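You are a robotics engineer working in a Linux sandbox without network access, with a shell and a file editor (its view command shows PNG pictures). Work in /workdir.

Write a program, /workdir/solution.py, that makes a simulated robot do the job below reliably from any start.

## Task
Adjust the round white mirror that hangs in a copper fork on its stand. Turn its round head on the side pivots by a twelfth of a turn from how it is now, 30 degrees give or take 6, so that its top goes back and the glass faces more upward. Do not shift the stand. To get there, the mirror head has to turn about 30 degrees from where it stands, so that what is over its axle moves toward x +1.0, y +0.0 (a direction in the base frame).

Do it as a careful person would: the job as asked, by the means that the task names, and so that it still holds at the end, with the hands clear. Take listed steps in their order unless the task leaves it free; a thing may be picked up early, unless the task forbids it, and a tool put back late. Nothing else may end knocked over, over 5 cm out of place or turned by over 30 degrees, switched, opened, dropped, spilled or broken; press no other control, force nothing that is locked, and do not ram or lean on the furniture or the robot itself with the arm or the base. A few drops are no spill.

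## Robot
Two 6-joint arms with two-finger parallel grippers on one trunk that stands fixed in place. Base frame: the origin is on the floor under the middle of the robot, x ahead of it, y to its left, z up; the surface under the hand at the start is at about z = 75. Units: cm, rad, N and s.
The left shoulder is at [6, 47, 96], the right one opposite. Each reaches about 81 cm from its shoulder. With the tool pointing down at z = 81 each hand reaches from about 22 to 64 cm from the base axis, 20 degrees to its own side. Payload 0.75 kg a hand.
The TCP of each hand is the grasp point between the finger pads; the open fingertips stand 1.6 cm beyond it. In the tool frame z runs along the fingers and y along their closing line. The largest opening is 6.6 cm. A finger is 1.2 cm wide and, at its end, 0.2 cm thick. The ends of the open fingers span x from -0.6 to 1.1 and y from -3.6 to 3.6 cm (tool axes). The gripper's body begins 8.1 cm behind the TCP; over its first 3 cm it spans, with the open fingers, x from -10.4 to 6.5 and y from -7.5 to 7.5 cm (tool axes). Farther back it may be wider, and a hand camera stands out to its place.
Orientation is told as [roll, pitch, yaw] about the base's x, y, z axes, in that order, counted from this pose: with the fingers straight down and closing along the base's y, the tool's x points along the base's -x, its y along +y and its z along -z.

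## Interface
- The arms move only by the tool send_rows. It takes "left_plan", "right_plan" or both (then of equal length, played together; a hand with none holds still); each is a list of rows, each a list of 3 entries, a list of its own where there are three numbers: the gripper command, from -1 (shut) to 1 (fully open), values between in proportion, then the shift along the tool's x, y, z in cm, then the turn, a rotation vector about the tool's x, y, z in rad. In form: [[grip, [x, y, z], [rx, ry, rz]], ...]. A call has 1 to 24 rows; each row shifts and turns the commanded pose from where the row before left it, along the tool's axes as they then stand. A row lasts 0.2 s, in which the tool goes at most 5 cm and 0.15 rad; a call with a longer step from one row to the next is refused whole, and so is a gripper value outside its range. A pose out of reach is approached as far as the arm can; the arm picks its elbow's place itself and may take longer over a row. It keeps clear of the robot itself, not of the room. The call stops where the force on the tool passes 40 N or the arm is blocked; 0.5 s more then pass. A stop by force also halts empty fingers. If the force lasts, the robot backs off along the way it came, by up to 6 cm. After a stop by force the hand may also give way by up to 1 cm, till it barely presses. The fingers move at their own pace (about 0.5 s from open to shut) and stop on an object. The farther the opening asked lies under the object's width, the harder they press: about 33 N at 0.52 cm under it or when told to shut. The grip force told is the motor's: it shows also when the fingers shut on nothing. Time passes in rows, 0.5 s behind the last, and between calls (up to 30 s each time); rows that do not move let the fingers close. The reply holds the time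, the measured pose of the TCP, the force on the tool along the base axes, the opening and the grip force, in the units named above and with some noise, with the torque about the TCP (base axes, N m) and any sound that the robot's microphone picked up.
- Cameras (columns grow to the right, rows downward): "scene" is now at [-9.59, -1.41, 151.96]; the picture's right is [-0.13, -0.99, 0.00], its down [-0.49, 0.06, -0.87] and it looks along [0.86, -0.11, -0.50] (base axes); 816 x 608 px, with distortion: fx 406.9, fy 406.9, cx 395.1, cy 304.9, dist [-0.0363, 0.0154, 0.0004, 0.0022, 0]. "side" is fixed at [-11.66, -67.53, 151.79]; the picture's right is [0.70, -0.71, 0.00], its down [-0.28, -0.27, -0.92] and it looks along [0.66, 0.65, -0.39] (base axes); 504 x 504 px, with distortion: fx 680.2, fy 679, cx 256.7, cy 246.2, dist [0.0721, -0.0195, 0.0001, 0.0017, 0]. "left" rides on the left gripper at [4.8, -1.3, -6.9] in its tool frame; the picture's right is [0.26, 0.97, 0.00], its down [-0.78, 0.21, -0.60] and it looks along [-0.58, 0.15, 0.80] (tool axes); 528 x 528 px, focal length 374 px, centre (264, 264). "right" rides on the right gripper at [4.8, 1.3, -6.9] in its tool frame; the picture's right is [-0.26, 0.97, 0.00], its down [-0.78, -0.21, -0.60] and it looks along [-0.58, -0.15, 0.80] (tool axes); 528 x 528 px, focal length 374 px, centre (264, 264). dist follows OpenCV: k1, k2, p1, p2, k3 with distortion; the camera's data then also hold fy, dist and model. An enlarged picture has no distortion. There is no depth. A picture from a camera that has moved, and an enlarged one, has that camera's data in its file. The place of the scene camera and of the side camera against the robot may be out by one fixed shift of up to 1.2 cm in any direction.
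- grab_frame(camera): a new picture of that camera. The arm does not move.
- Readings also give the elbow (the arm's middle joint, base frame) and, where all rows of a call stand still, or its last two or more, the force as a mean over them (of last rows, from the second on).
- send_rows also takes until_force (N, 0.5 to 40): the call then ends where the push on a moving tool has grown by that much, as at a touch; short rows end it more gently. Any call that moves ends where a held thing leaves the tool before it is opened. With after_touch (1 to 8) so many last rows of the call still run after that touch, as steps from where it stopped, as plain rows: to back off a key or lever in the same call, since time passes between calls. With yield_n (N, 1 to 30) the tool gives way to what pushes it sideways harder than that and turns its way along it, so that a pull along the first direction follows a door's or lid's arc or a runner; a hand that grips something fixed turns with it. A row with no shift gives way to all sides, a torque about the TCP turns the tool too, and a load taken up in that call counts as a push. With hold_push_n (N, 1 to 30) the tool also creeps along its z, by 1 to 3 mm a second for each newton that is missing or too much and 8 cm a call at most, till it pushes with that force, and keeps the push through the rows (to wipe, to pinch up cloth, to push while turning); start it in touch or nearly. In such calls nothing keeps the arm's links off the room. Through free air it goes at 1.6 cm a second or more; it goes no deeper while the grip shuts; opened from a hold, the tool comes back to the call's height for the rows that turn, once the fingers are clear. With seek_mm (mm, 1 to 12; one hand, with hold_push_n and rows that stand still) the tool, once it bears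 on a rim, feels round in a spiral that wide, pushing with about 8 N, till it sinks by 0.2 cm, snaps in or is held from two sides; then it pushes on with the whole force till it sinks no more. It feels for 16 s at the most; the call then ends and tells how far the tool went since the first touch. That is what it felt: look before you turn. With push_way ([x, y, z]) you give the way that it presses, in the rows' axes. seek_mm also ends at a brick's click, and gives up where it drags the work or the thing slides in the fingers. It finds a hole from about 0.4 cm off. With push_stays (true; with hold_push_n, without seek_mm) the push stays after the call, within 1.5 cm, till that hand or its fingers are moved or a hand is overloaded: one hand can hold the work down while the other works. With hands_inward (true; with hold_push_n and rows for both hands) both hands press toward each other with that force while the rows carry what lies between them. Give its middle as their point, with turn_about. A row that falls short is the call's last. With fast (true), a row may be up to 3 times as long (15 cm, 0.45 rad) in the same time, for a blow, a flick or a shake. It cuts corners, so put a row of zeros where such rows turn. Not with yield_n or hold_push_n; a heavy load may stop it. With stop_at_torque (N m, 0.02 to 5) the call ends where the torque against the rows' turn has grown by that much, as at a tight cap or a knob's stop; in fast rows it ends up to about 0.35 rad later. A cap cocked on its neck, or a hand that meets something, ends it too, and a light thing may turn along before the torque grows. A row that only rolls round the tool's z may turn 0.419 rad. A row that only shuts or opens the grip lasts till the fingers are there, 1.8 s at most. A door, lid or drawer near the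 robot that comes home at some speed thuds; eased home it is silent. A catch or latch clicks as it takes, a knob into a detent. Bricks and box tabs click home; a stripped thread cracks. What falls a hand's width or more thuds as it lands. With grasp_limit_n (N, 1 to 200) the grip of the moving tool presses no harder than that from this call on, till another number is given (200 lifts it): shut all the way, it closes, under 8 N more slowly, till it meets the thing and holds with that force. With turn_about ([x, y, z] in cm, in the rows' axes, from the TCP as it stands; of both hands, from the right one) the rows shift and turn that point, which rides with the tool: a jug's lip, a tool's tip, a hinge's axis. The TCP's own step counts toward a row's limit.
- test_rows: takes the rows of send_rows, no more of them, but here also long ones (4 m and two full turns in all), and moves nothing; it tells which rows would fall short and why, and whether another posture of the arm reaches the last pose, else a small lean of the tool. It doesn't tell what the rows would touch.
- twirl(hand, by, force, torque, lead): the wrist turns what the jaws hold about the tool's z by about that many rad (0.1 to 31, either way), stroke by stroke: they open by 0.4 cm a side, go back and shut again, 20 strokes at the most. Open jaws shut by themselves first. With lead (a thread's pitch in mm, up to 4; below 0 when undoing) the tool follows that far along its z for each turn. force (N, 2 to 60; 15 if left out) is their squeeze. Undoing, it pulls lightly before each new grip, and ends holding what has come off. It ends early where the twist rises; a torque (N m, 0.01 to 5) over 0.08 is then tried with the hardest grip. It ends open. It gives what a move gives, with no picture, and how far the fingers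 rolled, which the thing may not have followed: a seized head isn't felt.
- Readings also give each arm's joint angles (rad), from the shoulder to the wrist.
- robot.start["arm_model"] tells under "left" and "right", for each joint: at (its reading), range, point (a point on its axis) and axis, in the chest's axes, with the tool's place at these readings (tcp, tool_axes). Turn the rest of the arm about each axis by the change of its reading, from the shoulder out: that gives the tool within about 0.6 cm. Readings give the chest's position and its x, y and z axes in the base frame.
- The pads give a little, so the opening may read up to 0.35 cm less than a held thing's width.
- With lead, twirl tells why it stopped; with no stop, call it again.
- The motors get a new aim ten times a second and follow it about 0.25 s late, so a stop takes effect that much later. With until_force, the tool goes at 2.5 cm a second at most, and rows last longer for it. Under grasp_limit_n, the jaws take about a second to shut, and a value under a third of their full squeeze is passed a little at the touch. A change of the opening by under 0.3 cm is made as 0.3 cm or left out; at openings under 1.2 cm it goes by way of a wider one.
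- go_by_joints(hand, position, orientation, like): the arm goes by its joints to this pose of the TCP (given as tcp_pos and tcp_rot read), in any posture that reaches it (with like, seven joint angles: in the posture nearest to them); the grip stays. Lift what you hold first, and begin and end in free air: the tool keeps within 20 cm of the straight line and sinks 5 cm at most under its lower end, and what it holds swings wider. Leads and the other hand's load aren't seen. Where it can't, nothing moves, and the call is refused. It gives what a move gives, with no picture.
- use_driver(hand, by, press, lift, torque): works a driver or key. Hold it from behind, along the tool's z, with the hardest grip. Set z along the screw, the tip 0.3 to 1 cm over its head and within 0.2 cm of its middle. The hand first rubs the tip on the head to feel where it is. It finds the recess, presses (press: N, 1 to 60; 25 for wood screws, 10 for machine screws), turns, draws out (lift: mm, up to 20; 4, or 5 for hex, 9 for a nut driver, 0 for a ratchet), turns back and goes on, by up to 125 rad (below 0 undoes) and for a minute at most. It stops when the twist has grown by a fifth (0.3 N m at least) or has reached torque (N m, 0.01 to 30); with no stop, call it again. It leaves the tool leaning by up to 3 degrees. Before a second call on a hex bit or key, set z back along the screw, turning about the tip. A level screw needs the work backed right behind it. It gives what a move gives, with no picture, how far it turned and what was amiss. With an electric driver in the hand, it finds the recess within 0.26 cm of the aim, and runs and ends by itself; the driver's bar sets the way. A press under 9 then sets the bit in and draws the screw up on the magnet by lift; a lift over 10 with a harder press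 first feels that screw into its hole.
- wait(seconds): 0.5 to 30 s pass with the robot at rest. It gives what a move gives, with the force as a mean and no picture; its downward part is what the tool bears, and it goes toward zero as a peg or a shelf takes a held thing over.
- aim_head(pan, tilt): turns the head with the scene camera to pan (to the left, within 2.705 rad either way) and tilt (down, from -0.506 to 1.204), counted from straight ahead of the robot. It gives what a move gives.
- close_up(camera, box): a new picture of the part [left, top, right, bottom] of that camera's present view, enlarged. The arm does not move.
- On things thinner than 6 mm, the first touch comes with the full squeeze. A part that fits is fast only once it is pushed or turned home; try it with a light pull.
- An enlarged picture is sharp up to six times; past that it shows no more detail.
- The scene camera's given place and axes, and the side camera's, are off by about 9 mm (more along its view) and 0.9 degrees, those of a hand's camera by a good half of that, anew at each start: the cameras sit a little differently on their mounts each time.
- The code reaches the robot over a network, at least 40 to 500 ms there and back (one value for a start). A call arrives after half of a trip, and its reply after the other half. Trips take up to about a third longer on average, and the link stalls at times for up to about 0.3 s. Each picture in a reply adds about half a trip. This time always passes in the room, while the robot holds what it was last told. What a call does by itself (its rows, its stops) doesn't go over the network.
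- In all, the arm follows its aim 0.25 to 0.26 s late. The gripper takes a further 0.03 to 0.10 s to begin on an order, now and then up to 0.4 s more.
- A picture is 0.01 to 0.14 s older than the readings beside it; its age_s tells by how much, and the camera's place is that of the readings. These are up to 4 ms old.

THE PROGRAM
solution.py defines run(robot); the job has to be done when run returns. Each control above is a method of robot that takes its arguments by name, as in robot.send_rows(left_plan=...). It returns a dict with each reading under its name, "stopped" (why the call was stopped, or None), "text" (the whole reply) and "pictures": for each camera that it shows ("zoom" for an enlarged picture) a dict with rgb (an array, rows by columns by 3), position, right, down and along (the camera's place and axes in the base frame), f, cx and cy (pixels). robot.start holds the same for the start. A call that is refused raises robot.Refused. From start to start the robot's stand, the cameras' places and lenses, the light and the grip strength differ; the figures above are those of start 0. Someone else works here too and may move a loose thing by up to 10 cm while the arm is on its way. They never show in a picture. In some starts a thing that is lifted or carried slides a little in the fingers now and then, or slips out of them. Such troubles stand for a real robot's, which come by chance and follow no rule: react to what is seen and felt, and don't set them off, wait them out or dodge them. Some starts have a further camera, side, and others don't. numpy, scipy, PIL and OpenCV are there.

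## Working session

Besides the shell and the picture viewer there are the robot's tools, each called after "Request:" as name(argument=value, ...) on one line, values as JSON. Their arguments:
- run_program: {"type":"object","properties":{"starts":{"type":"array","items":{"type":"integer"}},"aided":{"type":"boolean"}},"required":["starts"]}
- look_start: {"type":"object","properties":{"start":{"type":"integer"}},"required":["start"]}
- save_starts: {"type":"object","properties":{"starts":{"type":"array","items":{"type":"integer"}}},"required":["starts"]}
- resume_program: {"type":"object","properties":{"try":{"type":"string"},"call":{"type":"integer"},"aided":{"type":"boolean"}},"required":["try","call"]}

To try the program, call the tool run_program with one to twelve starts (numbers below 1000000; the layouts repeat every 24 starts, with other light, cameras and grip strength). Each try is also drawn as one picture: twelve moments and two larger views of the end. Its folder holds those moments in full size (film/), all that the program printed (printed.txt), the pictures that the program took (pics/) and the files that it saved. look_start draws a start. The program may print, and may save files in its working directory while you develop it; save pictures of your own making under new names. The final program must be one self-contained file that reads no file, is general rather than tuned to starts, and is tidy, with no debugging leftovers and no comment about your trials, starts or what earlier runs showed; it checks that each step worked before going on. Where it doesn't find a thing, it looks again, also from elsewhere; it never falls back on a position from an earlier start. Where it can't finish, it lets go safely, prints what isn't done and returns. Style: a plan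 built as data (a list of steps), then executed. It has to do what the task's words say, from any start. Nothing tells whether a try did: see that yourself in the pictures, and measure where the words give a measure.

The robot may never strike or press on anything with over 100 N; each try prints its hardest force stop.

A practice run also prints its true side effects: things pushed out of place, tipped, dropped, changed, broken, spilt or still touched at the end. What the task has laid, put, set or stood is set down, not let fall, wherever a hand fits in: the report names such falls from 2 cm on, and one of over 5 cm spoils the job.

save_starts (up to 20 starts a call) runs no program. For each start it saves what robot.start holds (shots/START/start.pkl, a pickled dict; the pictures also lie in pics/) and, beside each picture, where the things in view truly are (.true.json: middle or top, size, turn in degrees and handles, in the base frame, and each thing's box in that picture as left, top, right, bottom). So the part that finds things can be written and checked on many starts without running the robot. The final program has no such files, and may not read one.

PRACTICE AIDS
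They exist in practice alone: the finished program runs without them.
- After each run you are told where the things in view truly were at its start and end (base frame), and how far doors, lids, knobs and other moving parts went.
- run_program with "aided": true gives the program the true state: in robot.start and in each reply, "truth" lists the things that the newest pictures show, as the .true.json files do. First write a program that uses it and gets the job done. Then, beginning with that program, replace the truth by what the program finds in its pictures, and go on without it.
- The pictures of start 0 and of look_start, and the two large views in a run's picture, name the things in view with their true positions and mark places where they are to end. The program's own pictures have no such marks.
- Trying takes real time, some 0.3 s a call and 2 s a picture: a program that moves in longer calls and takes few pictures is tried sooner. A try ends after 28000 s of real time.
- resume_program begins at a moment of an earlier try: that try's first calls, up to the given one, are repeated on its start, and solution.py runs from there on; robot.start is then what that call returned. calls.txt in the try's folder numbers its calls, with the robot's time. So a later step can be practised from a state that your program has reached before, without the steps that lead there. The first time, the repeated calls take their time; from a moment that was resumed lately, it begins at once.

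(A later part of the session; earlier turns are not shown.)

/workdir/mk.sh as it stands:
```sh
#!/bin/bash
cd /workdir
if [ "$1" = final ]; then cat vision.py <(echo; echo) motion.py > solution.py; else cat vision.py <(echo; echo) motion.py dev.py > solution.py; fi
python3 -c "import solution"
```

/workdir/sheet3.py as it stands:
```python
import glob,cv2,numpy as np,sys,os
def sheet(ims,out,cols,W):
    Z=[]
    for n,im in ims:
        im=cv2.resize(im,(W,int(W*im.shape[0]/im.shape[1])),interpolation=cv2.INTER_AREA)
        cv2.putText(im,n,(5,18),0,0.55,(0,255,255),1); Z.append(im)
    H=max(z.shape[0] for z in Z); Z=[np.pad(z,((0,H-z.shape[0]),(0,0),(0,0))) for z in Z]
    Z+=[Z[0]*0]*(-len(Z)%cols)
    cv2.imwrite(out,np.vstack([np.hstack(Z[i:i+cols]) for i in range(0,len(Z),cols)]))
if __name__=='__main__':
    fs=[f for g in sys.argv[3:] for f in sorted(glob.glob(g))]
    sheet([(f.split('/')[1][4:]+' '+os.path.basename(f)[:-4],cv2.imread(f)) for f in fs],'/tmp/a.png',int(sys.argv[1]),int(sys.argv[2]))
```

Request:
run_program(starts=[5112,18409,40322,66051,91204,143021,208734,371287,455528,590433,724810,903119])

```text
start 5112: the program ran to its end; ended at 86 s after 58 calls; force stops 0; side effects: none; picture: runs/033_start5112/film.png
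truly, at the start (base frame, cm): mirror head middle [51.2, -5.0, 96.0], turned to 0.0 degrees (shut 0.0, open 50.0); lid middle [55.0, 68.5, 87.7], turned -78.0 degrees
truly, at the end (base frame, cm): mirror head middle [51.2, -5.0, 96.0], turned to 31.7 degrees (shut 0.0, open 50.0); lid middle [55.0, 68.5, 87.7], turned -78.0 degrees
truly, parts that move: mirror head turns from 0 (shut) to 50 (open) degrees: 0 at the start, 0 to 31.7 on the way, 31.7 at the end; mirror light button slides from 0 (shut) to 2 (open) mm: -0 at the start, -0 to -0 on the way, -0 at the end; powder compact lid turns from 0 (shut) to 125 (open) degrees: 110 at the start, 110 to 110 on the way, 110 at the end; locking flap turns from 0 (shut) to 100 (open) degrees: -0 at the start, -0 to -0 on the way, -0 at the end
Done: the head has turned back by 32.3 degrees, and the stand is 0.0 cm from where it was.

start 18409: the program ran to its end; ended at 82 s after 55 calls; force stops 0; side effects: none; picture: runs/033_start18409/film.png
truly, at the start (base frame, cm): mirror head middle [46.2, -10.0, 96.0], turned to 0.0 degrees (shut 0.0, open 50.0); lid middle [50.0, 63.5, 87.7], turned -78.0 degrees; rinsing dish middle [47.5, 53.0, 77.3], turned -90.0 degrees; micellar water bottle middle [50.0, 63.5, 81.6], turned -78.0 degrees; lid middle [55.5, 41.5, 79.8], turned -70.0 degrees
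truly, at the end (base frame, cm): mirror head middle [46.3, -10.1, 96.0], turned to 29.8 degrees (shut 0.0, open 50.0); lid middle [50.0, 63.5, 87.7], turned -78.0 degrees; rinsing dish middle [47.5, 53.0, 77.3], turned -90.0 degrees; micellar water bottle middle [50.0, 63.5, 81.6], turned -78.0 degrees; lid middle [55.5, 41.5, 79.8], turned -70.0 degrees
truly, parts that move: mirror head turns from 0 (shut) to 50 (open) degrees: 0 at the start, 0 to 29.8 on the way, 29.8 at the end; mirror light button slides from 0 (shut) to 2 (open) mm: -0 at the start, -0 to -0 on the way, -0 at the end; powder compact lid turns from 0 (shut) to 125 (open) degrees: 110 at the start, 110 to 110 on the way, 110 at the end; locking flap turns from 0 (shut) to 100 (open) degrees: -0 at the start, -0 to -0 on the way, -0 at the end
Done: the head has turned back by 30.1 degrees, and the stand is 0.1 cm from where it was.

start 40322: the program ran to its end; ended at 92 s after 55 calls; force stops 0; side effects: none; picture: runs/033_start40322/film.png
truly, at the start (base frame, cm): mirror head middle [46.2, -5.0, 96.0], turned to 0.0 degrees (shut 0.0, open 50.0); lid middle [50.0, 68.5, 87.7], turned -78.0 degrees; lid middle [55.5, 46.5, 79.8], turned -70.0 degrees; rinsing dish middle [47.5, 58.0, 77.3], turned -90.0 degrees
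truly, at the end (base frame, cm): mirror head middle [46.3, -5.1, 96.0], turned to 29.5 degrees (shut 0.0, open 50.0); lid middle [50.0, 68.5, 87.7], turned -78.0 degrees; lid middle [55.5, 46.5, 79.8], turned -70.0 degrees; rinsing dish middle [47.5, 58.0, 77.3], turned -90.0 degrees
truly, parts that move: mirror head turns from 0 (shut) to 50 (open) degrees: 0 at the start, 0 to 29.5 on the way, 29.5 at the end; powder compact lid turns from 0 (shut) to 125 (open) degrees: 110 at the start, 110 to 110 on the way, 110 at the end; mirror light button slides from 0 (shut) to 2 (open) mm: -0 at the start, -0 to -0 on the way, -0 at the end; locking flap turns from 0 (shut) to 100 (open) degrees: -0 at the start, -0 to -0 on the way, -0 at the end
Done: the head has turned back by 30.2 degrees, and the stand is 0.1 cm from where it was.

start 66051: the program ran to its end; ended at 83 s after 54 calls; force stops 0; side effects: none; picture: runs/033_start66051/film.png
truly, at the start (base frame, cm): mirror head middle [51.2, -5.0, 96.0], turned to 0.0 degrees (shut 0.0, open 50.0); lid middle [55.0, 68.5, 87.7], turned -78.0 degrees
truly, at the end (base frame, cm): mirror head middle [51.2, -5.0, 96.0], turned to 30.5 degrees (shut 0.0, open 50.0); lid middle [55.0, 68.5, 87.7], turned -78.0 degrees
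truly, parts that move: mirror head turns from 0 (shut) to 50 (open) degrees: 0 at the start, 0 to 30.5 on the way, 30.5 at the end; powder compact lid turns from 0 (shut) to 125 (open) degrees: 110 at the start, 110 to 110 on the way, 110 at the end; mirror light button slides from 0 (shut) to 2 (open) mm: -0 at the start, -0 to -0 on the way, -0 at the end; locking flap turns from 0 (shut) to 100 (open) degrees: -0 at the start, -0 to -0 on the way, -0 at the end
Done: the head has turned back by 31.1 degrees, and the stand is 0.0 cm from where it was.

start 91204: the program ran to its end; ended at 84 s after 56 calls; force stops 0; side effects: none; picture: runs/033_start91204/film.png
truly, at the start (base frame, cm): mirror head middle [46.2, -10.0, 96.0], turned to 0.0 degrees (shut 0.0, open 50.0); lid middle [50.0, 63.5, 87.7], turned -78.0 degrees; rinsing dish middle [47.5, 53.0, 77.3], turned -90.0 degrees; micellar water bottle middle [50.0, 63.5, 81.6], turned -78.0 degrees; lid middle [55.5, 41.5, 79.8], turned -70.0 degrees
truly, at the end (base frame, cm): mirror head middle [46.3, -10.0, 96.0], turned to 30.3 degrees (shut 0.0, open 50.0); lid middle [50.0, 63.5, 87.7], turned -78.0 degrees; rinsing dish middle [47.5, 53.0, 77.3], turned -90.0 degrees; micellar water bottle middle [50.0, 63.5, 81.6], turned -78.0 degrees; lid middle [55.5, 41.5, 79.8], turned -70.0 degrees
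truly, parts that move: mirror head turns from 0 (shut) to 50 (open) degrees: 0 at the start, 0 to 30.3 on the way, 30.3 at the end; mirror light button slides from 0 (shut) to 2 (open) mm: -0 at the start, -0 to -0 on the way, -0 at the end; powder compact lid turns from 0 (shut) to 125 (open) degrees: 110 at the start, 110 to 110 on the way, 110 at the end; locking flap turns from 0 (shut) to 100 (open) degrees: -0 at the start, -0 to -0 on the way, -0 at the end
Done: the head has turned back by 30.8 degrees, and the stand is 0.0 cm from where it was.

start 143021: the program ran to its end; ended at 84 s after 57 calls; force stops 0; side effects: none; picture: runs/033_start143021/film.png
truly, at the start (base frame, cm): mirror head middle [46.2, -5.0, 96.0], turned to 0.0 degrees (shut 0.0, open 50.0); lid middle [50.0, 68.5, 87.7], turned -78.0 degrees; lid middle [55.5, 46.5, 79.8], turned -70.0 degrees; rinsing dish middle [47.5, 58.0, 77.3], turned -90.0 degrees
truly, at the end (base frame, cm): mirror head middle [46.6, -5.2, 96.0], turned to 29.3 degrees (shut 0.0, open 50.0); lid middle [50.0, 68.5, 87.7], turned -78.0 degrees; lid middle [55.5, 46.5, 79.8], turned -70.0 degrees; rinsing dish middle [47.5, 58.0, 77.3], turned -90.0 degrees
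truly, parts that move: mirror head turns from 0 (shut) to 50 (open) degrees: 0 at the start, 0 to 29.3 on the way, 29.3 at the end; powder compact lid turns from 0 (shut) to 125 (open) degrees: 110 at the start, 110 to 110 on the way, 110 at the end; mirror light button slides from 0 (shut) to 2 (open) mm: -0 at the start, -0 to -0 on the way, -0 at the end; locking flap turns from 0 (shut) to 100 (open) degrees: -0 at the start, -0 to -0 on the way, -0 at the end
Done: the head has turned back by 30.1 degrees, and the stand is 0.5 cm from where it was.

start 208734: the program ran to its end; ended at 96 s after 53 calls; force stops 0; side effects: none; picture: runs/033_start208734/film.png
truly, at the start (base frame, cm): mirror head middle [51.2, -5.0, 96.0], turned to 0.0 degrees (shut 0.0, open 50.0); lid middle [55.0, 68.5, 87.7], turned -78.0 degrees
truly, at the end (base frame, cm): mirror head middle [51.3, -5.0, 96.0], turned to 30.2 degrees (shut 0.0, open 50.0); lid middle [55.0, 68.5, 87.7], turned -78.0 degrees
truly, parts that move: mirror head turns from 0 (shut) to 50 (open) degrees: 0 at the start, 0 to 30.2 on the way, 30.2 at the end; powder compact lid turns from 0 (shut) to 125 (open) degrees: 110 at the start, 110 to 110 on the way, 110 at the end; mirror light button slides from 0 (shut) to 2 (open) mm: -0 at the start, -0 to -0 on the way, -0 at the end; locking flap turns from 0 (shut) to 100 (open) degrees: -0 at the start, -0 to -0 on the way, -0 at the end
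Done: the head has turned back by 30.8 degrees, and the stand is 0.1 cm from where it was.

start 371287: the program ran to its end; ended at 93 s after 58 calls; force stops 0; side effects: none; picture: runs/033_start371287/film.png
truly, at the start (base frame, cm): mirror head middle [46.2, -10.0, 96.0], turned to 0.0 degrees (shut 0.0, open 50.0); lid middle [50.0, 63.5, 87.7], turned -78.0 degrees; rinsing dish middle [47.5, 53.0, 77.3], turned -90.0 degrees; micellar water bottle middle [50.0, 63.5, 81.6], turned -78.0 degrees; lid middle [55.5, 41.5, 79.8], turned -70.0 degrees
truly, at the end (base frame, cm): mirror head middle [46.2, -10.0, 96.0], turned to 30.0 degrees (shut 0.0, open 50.0); lid middle [50.0, 63.5, 87.7], turned -78.0 degrees; rinsing dish middle [47.5, 53.0, 77.3], turned -90.0 degrees; micellar water bottle middle [50.0, 63.5, 81.6], turned -78.0 degrees; lid middle [55.5, 41.5, 79.8], turned -70.0 degrees
truly, parts that move: mirror head turns from 0 (shut) to 50 (open) degrees: 0 at the start, 0 to 30 on the way, 30 at the end; powder compact lid turns from 0 (shut) to 125 (open) degrees: 110 at the start, 110 to 110 on the way, 110 at the end; mirror light button slides from 0 (shut) to 2 (open) mm: -0 at the start, -0 to -0 on the way, -0 at the end; locking flap turns from 0 (shut) to 100 (open) degrees: -0 at the start, -0 to -0 on the way, -0 at the end
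Done: the head has turned back by 30.6 degrees, and the stand is 0.1 cm from where it was.

start 455528: the program ran to its end; ended at 83 s after 56 calls; force stops 0; side effects: none; picture: runs/033_start455528/film.png
truly, at the start (base frame, cm): mirror head middle [46.2, -5.0, 96.0], turned to 0.0 degrees (shut 0.0, open 50.0); lid middle [50.0, 68.5, 87.7], turned -78.0 degrees; lid middle [55.5, 46.5, 79.8], turned -70.0 degrees; rinsing dish middle [47.5, 58.0, 77.3], turned -90.0 degrees
truly, at the end (base frame, cm): mirror head middle [46.4, -5.1, 96.0], turned to 30.7 degrees (shut 0.0, open 50.0); lid middle [50.0, 68.5, 87.7], turned -78.0 degrees; lid middle [55.5, 46.5, 79.8], turned -70.0 degrees; rinsing dish middle [47.5, 58.0, 77.3], turned -90.0 degrees
truly, parts that move: mirror head turns from 0 (shut) to 50 (open) degrees: 0 at the start, 0 to 30.7 on the way, 30.7 at the end; mirror light button slides from 0 (shut) to 2 (open) mm: -0 at the start, -0 to -0 on the way, -0 at the end; powder compact lid turns from 0 (shut) to 125 (open) degrees: 110 at the start, 110 to 110 on the way, 110 at the end; locking flap turns from 0 (shut) to 100 (open) degrees: -0 at the start, -0 to -0 on the way, -0 at the end
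Done: the head has turned back by 31.5 degrees, and the stand is 0.2 cm from where it was.

start 590433: the program ran to its end; ended at 91 s after 59 calls; force stops 0; side effects: none; picture: runs/033_start590433/film.png
truly, at the start (base frame, cm): mirror head middle [46.2, -10.0, 96.0], turned to 0.0 degrees (shut 0.0, open 50.0); lid middle [50.0, 63.5, 87.7], turned -78.0 degrees; rinsing dish middle [47.5, 53.0, 77.3], turned -90.0 degrees; micellar water bottle middle [50.0, 63.5, 81.6], turned -78.0 degrees; lid middle [55.5, 41.5, 79.8], turned -70.0 degrees
truly, at the end (base frame, cm): mirror head middle [46.7, -10.2, 96.0], turned to 31.5 degrees (shut 0.0, open 50.0); lid middle [50.0, 63.5, 87.7], turned -78.0 degrees; rinsing dish middle [47.5, 53.0, 77.3], turned -90.0 degrees; micellar water bottle middle [50.0, 63.5, 81.6], turned -78.0 degrees; lid middle [55.5, 41.5, 79.8], turned -70.0 degrees
truly, parts that move: mirror head turns from 0 (shut) to 50 (open) degrees: 0 at the start, 0 to 31.5 on the way, 31.5 at the end; powder compact lid turns from 0 (shut) to 125 (open) degrees: 110 at the start, 110 to 110 on the way, 110 at the end; mirror light button slides from 0 (shut) to 2 (open) mm: -0 at the start, -0 to -0 on the way, -0 at the end; locking flap turns from 0 (shut) to 100 (open) degrees: -0 at the start, -0 to -0 on the way, -0 at the end
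Done: the head has turned back by 32.2 degrees, and the stand is 0.5 cm from where it was.

start 724810: the program ran to its end; ended at 173 s after 100 calls; force stops 0; side effects: none; picture: runs/033_start724810/film.png
truly, at the start (base frame, cm): mirror head middle [46.2, -5.0, 96.0], turned to 0.0 degrees (shut 0.0, open 50.0); lid middle [50.0, 68.5, 87.7], turned -78.0 degrees; lid middle [55.5, 46.5, 79.8], turned -70.0 degrees; rinsing dish middle [47.5, 58.0, 77.3], turned -90.0 degrees
truly, at the end (base frame, cm): mirror head middle [46.4, -5.1, 96.0], turned to 28.0 degrees (shut 0.0, open 50.0); lid middle [50.0, 68.5, 87.7], turned -78.0 degrees; lid middle [55.5, 46.5, 79.8], turned -70.0 degrees; rinsing dish middle [47.5, 58.0, 77.3], turned -90.0 degrees
truly, parts that move: mirror head turns from 0 (shut) to 50 (open) degrees: 0 at the start, 0 to 28 on the way, 28 at the end; powder compact lid turns from 0 (shut) to 125 (open) degrees: 110 at the start, 110 to 110 on the way, 110 at the end; mirror light button slides from 0 (shut) to 2 (open) mm: -0 at the start, -0 to -0 on the way, -0 at the end; locking flap turns from 0 (shut) to 100 (open) degrees: -0 at the start, -0 to -0 on the way, -0 at the end
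Could not push the head back: the fingertip has slid off the rim.
Done: the head has turned back by 28.9 degrees, and the stand is 0.3 cm from where it was.

start 903119: the program ran to its end; ended at 86 s after 55 calls; force stops 0; side effects: none; picture: runs/033_start903119/film.png
truly, at the start (base frame, cm): mirror head middle [46.2, -5.0, 96.0], turned to 0.0 degrees (shut 0.0, open 50.0); lid middle [50.0, 68.5, 87.7], turned -78.0 degrees; lid middle [55.5, 46.5, 79.8], turned -70.0 degrees; rinsing dish middle [47.5, 58.0, 77.3], turned -90.0 degrees
truly, at the end (base frame, cm): mirror head middle [46.2, -5.0, 96.0], turned to 29.2 degrees (shut 0.0, open 50.0); lid middle [50.0, 68.5, 87.7], turned -78.0 degrees; lid middle [55.5, 46.5, 79.8], turned -70.0 degrees; rinsing dish middle [47.5, 58.0, 77.3], turned -90.0 degrees
truly, parts that move: mirror head turns from 0 (shut) to 50 (open) degrees: 0 at the start, 0 to 29.2 on the way, 29.2 at the end; powder compact lid turns from 0 (shut) to 125 (open) degrees: 110 at the start, 110 to 110 on the way, 110 at the end; mirror light button slides from 0 (shut) to 2 (open) mm: -0 at the start, -0 to -0 on the way, -0 at the end; locking flap turns from 0 (shut) to 100 (open) degrees: -0 at the start, -0 to -0 on the way, -0 at the end
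Done: the head has turned back by 29.7 degrees, and the stand is 0.0 cm from where it was.
```

```bash
cd /workdir && P=runs/033_start724810/pics && ls $P | grep png | tr '\n' ' '; Z=($(ls $P/*_zoom.png)); R=($(ls $P/*_right.png)); python3 sheet3.py 4 330 ${R[1]} ${R[2]} ${Z[@]:4:10}
```

```text
000_left.png 000_right.png 000_scene.png 000_side.png 002_scene.png 003_zoom.png 006_left.png 008_left.png 009_zoom.png 012_zoom.png 021_zoom.png 024_right.png 026_right.png 031_zoom.png 034_zoom.png 036_zoom.png 038_zoom.png 041_zoom.png 043_zoom.png 046_zoom.png 062_zoom.png 063_zoom.png 066_left.png 068_left.png 069_zoom.png 072_zoom.png 080_zoom.png 083_right.png 085_right.png 090_zoom.png 092_zoom.png 095_zoom.png 097_zoom.png 099_zoom.png 102_zoom.png 104_zoom.png 106_zoom.png 108_zoom.png 123_zoom.png 
```

View /tmp/a.png

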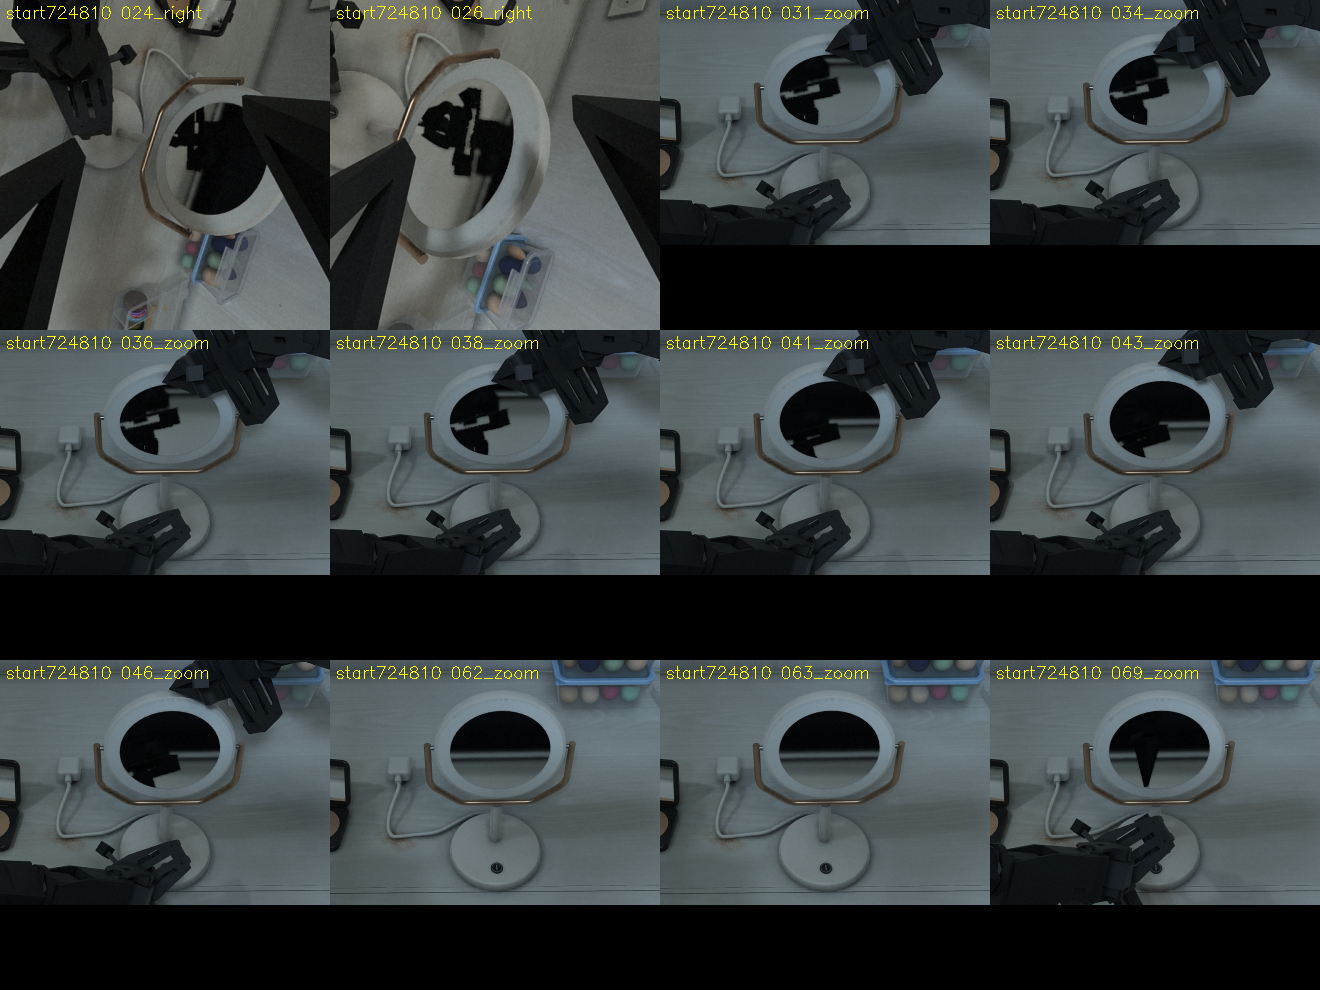

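```bash
cd /workdir && ./mk.sh && grep -n "send_rows\|close_up" runs/033_start724810/calls.txt | sed -n 14,40p | cut -d: -f2 | tr '\n' ';'
```

```text
18 34.4 s send_rows;20 37.9 s send_rows;22 40.8 s send_rows;23 42.1 s send_rows;24 43.7 s send_rows;25 43.9 s close_up;26 46.0 s send_rows;27 46.2 s close_up;28 48.5 s send_rows;29 48.7 s close_up;30 50.9 s send_rows;31 51.1 s close_up;32 53.3 s send_rows;33 53.5 s close_up;34 56.0 s send_rows;35 56.2 s close_up;36 58.9 s send_rows;37 59.1 s close_up;38 61.3 s send_rows;39 63.2 s send_rows;40 65.2 s send_rows;41 68.3 s send_rows;42 71.4 s send_rows;43 72.9 s send_rows;44 74.3 s send_rows;45 75.7 s send_rows;46 77.6 s send_rows;
```

Request:
run_program(starts=[724810,590433,143021], aided=true)

```text
start 724810: the program ran to its end; ended at 94 s after 57 calls; force stops 0; side effects: none; picture: runs/034_start724810/film.png
truly, at the start (base frame, cm): mirror head middle [46.2, -5.0, 96.0], turned to 0.0 degrees (shut 0.0, open 50.0); lid middle [50.0, 68.5, 87.7], turned -78.0 degrees; lid middle [55.5, 46.5, 79.8], turned -70.0 degrees; rinsing dish middle [47.5, 58.0, 77.3], turned -90.0 degrees
truly, at the end (base frame, cm): mirror head middle [46.5, -5.1, 96.0], turned to 30.8 degrees (shut 0.0, open 50.0); lid middle [50.0, 68.5, 87.7], turned -78.0 degrees; lid middle [55.5, 46.5, 79.8], turned -70.0 degrees; rinsing dish middle [47.5, 58.0, 77.3], turned -90.0 degrees
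truly, parts that move: mirror head turns from 0 (shut) to 50 (open) degrees: 0 at the start, 0 to 30.8 on the way, 30.8 at the end; powder compact lid turns from 0 (shut) to 125 (open) degrees: 110 at the start, 110 to 110 on the way, 110 at the end; mirror light button slides from 0 (shut) to 2 (open) mm: -0 at the start, -0 to -0 on the way, -0 at the end; locking flap turns from 0 (shut) to 100 (open) degrees: -0 at the start, -0 to -0 on the way, -0 at the end
Done: the head has turned back by 31.8 degrees, and the stand is 0.4 cm from where it was.

start 590433: the program ran to its end; ended at 89 s after 58 calls; force stops 0; side effects: none; picture: runs/034_start590433/film.png
truly, at the start (base frame, cm): mirror head middle [46.2, -10.0, 96.0], turned to 0.0 degrees (shut 0.0, open 50.0); lid middle [50.0, 63.5, 87.7], turned -78.0 degrees; rinsing dish middle [47.5, 53.0, 77.3], turned -90.0 degrees; micellar water bottle middle [50.0, 63.5, 81.6], turned -78.0 degrees; lid middle [55.5, 41.5, 79.8], turned -70.0 degrees
truly, at the end (base frame, cm): mirror head middle [46.5, -10.2, 96.0], turned to 30.6 degrees (shut 0.0, open 50.0); lid middle [50.0, 63.5, 87.7], turned -78.0 degrees; rinsing dish middle [47.5, 53.0, 77.3], turned -90.0 degrees; micellar water bottle middle [50.0, 63.5, 81.6], turned -78.0 degrees; lid middle [55.5, 41.5, 79.8], turned -70.0 degrees
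truly, parts that move: mirror head turns from 0 (shut) to 50 (open) degrees: 0 at the start, 0 to 30.6 on the way, 30.6 at the end; powder compact lid turns from 0 (shut) to 125 (open) degrees: 110 at the start, 110 to 110 on the way, 110 at the end; mirror light button slides from 0 (shut) to 2 (open) mm: -0 at the start, -0 to -0 on the way, -0 at the end; locking flap turns from 0 (shut) to 100 (open) degrees: -0 at the start, -0 to -0 on the way, -0 at the end
Done: the head has turned back by 31.4 degrees, and the stand is 0.3 cm from where it was.

start 143021: the program ran to its end; ended at 83 s after 56 calls; force stops 0; side effects: none; picture: runs/034_start143021/film.png
truly, at the start (base frame, cm): mirror head middle [46.2, -5.0, 96.0], turned to 0.0 degrees (shut 0.0, open 50.0); lid middle [50.0, 68.5, 87.7], turned -78.0 degrees; lid middle [55.5, 46.5, 79.8], turned -70.0 degrees; rinsing dish middle [47.5, 58.0, 77.3], turned -90.0 degrees
truly, at the end (base frame, cm): mirror head middle [46.6, -5.3, 96.0], turned to 28.3 degrees (shut 0.0, open 50.0); lid middle [50.0, 68.5, 87.7], turned -78.0 degrees; lid middle [55.5, 46.5, 79.8], turned -70.0 degrees; rinsing dish middle [47.5, 58.0, 77.3], turned -90.0 degrees
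truly, parts that move: mirror head turns from 0 (shut) to 50 (open) degrees: 0 at the start, 0 to 28.3 on the way, 28.3 at the end; powder compact lid turns from 0 (shut) to 125 (open) degrees: 110 at the start, 110 to 110 on the way, 110 at the end; mirror light button slides from 0 (shut) to 2 (open) mm: -0 at the start, -0 to -0 on the way, -0 at the end; locking flap turns from 0 (shut) to 100 (open) degrees: -0 at the start, -0 to -0 on the way, -0 at the end
Done: the head has turned back by 29.2 degrees, and the stand is 0.5 cm from where it was.
```

```bash
cd /workdir && for d in 034_start724810 034_start590433; do echo == $d; grep "LOOK right" runs/$d/log.txt | cut -c1-120; grep -E "^r bear|force" runs/$d/log.txt | paste - - | sed -E 's/r bear _b //; s/\] \[[^]]*\] F/] F/; s/Fl \[[^]]*\]//; s/yaw.*tilt [0-9]//; s/, 96.0//' | cut -c1-150 | head -11; done
python3 - <<'E'
import glob,re,numpy as np
mx=[];mn=[];dx=[]
for f in sorted(glob.glob('runs/0*_start*/log.txt')):
    if int(f[5:8]) not in (15,16,21,25,26,28,31,34): continue
    r=[float(l.split()[3]) for l in open(f) if l.startswith('  force') and float(l.split()[1])>8]
    if r: mx.append(max(r)); mn.append(min(r))
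print(len(mx),'max r',np.sort(mx)[[0,len(mx)//2,-5,-4,-3,-2,-1]],'min r',np.sort(mn)[[0,1,2,len(mn)//2,-1]])
E
```

```text
== 034_start724810
  LOOK right 203 0.69 ang -0.7 tip [-17.04  -1.02   7.7 ] skew [ 1.2 -2.6  2.8] off [ 0.1  -0.16 -0.32]
  LOOK right 176 0.67 ang -0.6 tip [-6.43  0.16  9.29] skew [ 0.3 -3.7  1.3] off [ 0.1  -0.16 -0.32]
43.3 tip [-1.03 -0.08  7.88] lead [ 0.23 -0.06  0.15] F [0. 1. 5.]  TRUE 0.0 [46.3, -5.1]  	  force 4.3 r 7.95
45.8 tip [-0.96  0.08  7.37] lead [ 0.8  -0.25  0.5 ] F [-17. -12.  -6.]  TRUE 0.0 [46.3, -5.1]  	  force 4.6 r 7.43
48.4 tip [-0.93  0.2   7.41] lead [ 1.35 -0.65  0.79] F [-16.  -8.  -2.]  TRUE 0.1 [46.3, -5.1]  	  force 8.8 r 7.47
50.9 tip [-0.77  0.32  7.57] lead [ 1.76 -1.05  0.9 ] F [-23. -12.  -6.]  TRUE 0.6 [46.4, -5.0]  	  force 12.8 r 7.61
53.4 tip [-0.2   0.04  7.92] lead [ 1.79 -1.01  0.62] F [-20.  -8.  -1.]  TRUE 4.6 [46.4, -5.0]  	  force 16.0 r 7.92
55.9 tip [0.45 0.07 7.87] lead [ 1.72 -1.16  0.17] F [-23. -10.  -3.]  TRUE 9.3 [46.4, -5.0]  	  force 16.8 r 7.89
58.4 tip [0.95 0.06 7.43] lead [ 1.75 -1.21  0.04] F [-24. -10.  -3.]  TRUE 13.4 [46.4, -5.0]  	  force 16.9 r 7.49
60.9 tip [ 1.58 -0.08  7.32] lead [ 1.64 -1.16 -0.16] F [-24. -10.  -2.]  TRUE 17.8 [46.4, -5.0]  	  force 17.3 r 7.49
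63.2 tip [2.05 0.05 7.11] lead [ 1.64 -1.25 -0.37] F [-22. -11.  -1.]  TRUE 21.8 [46.4, -5.0]  	  force 16.5 r 7.40
65.6 tip [ 2.58 -0.12  7.01] lead [ 1.58 -1.12 -0.58] F [-24.  -9.   0.]  TRUE 25.7 [46.4, -5.0]  	  force 16.5 r 7.47
68.0 tip [ 3.08 -0.1   6.82] lead [ 1.43 -1.04 -0.68] F [-21.  -9.   3.]  TRUE 29.5 [46.4, -5.0]  	  force 15.2 r 7.48
== 034_start590433
  LOOK right 253 0.73 ang -1.0 tip [-17.15  -0.9   10.51] skew [-0.4 -1.4  1.9] off [-0.42 -0.15  0.2 ]
  LOOK right 175 0.68 ang -0.9 tip [-6.32 -0.32  8.77] skew [-0.3 -1.9  1.3] off [-0.42 -0.15  0.2 ]
41.6 tip [-1.08 -0.07  7.96] lead [ 0.23 -0.05  0.05] F [-1.  0.  4.]  TRUE 0.0 [46.3, -10.1]  	  force 4.4 r 8.03
43.9 tip [-0.89 -0.03  7.41] lead [ 0.7  -0.15  0.41] F [-16. -10.  -5.]  TRUE 0.0 [46.3, -10.1]  	  force 4.9 r 7.46
46.0 tip [-0.86  0.17  7.49] lead [ 1.26 -0.58  0.64] F [-18.  -8.  -3.]  TRUE 0.1 [46.3, -10.1]  	  force 8.7 r 7.54
48.3 tip [-0.76  0.17  7.58] lead [ 1.74 -0.86  0.82] F [-20.  -7.  -1.]  TRUE 0.4 [46.4, -10.1]  	  force 13.0 r 7.61
50.5 tip [-0.38  0.16  7.81] lead [ 1.97 -1.11  0.76] F [-23.  -9.  -3.]  TRUE 2.5 [46.5, -10.1]  	  force 17.0 r 7.82
52.8 tip [ 0.42 -0.03  8.  ] lead [ 1.76 -1.11  0.33] F [-25.  -8.  -2.]  TRUE 8.4 [46.5, -10.1]  	  force 19.6 r 8.01
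55.2 tip [0.82 0.06 7.26] lead [ 1.86 -1.26  0.26] F [-26.  -9.   0.]  TRUE 12.2 [46.5, -10.1]  	  force 19.1 r 7.31
57.3 tip [ 1.42 -0.03  7.39] lead [ 1.8  -1.27  0.01] F [-25. -10.  -3.]  TRUE 16.6 [46.5, -10.1]  	  force 20.2 r 7.52
59.7 tip [ 1.87 -0.15  7.11] lead [ 1.8  -1.19 -0.18] F [-24.  -7.   0.]  TRUE 21.3 [46.4, -10.1]  	  force 20.1 r 7.35
61.7 tip [ 2.38 -0.2   6.93] lead [ 1.75 -1.19 -0.33] F [-25.  -6.   0.]  TRUE 25.8 [46.4, -10.1]  	  force 20.3 r 7.33
63.8 tip [ 2.92 -0.17  6.73] lead [ 1.54 -1.09 -0.39] F [-24.  -9.   1.]  TRUE 30.3 [46.4, -10.1]  	  force 18.3 r 7.34
60 max r [7.69 7.9  8.   8.01 8.01 8.02 8.03] min r [7.24 7.26 7.29 7.38 7.49]
```

```bash
cd /workdir && cat > solution.py <<'E'
def run(robot):
    s = robot.start
    print(s["right_tcp_pos"], s["right_tcp_rot"], s["right_force"])
E
python3 - <<'E'
import cv2,numpy as np
P='runs/033_start724810/pics/'
ims=[]
for n in ('031','034','036','038','041','043'):
    im=cv2.imread(P+n+'_zoom.png'); h,w=im.shape[:2]
    c=im[int(h*.08):int(h*.34),int(w*.42):int(w*.64)]
    c=cv2.resize(c,(420,370),interpolation=cv2.INTER_CUBIC); ims.append((255*(c/255.)**.55).astype(np.uint8))
cv2.imwrite('/tmp/a.png',np.vstack([np.hstack(ims[:3]),np.hstack(ims[3:])]))
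E
cp solution_final_v2.py solution.py
```

```text
(no output)
```

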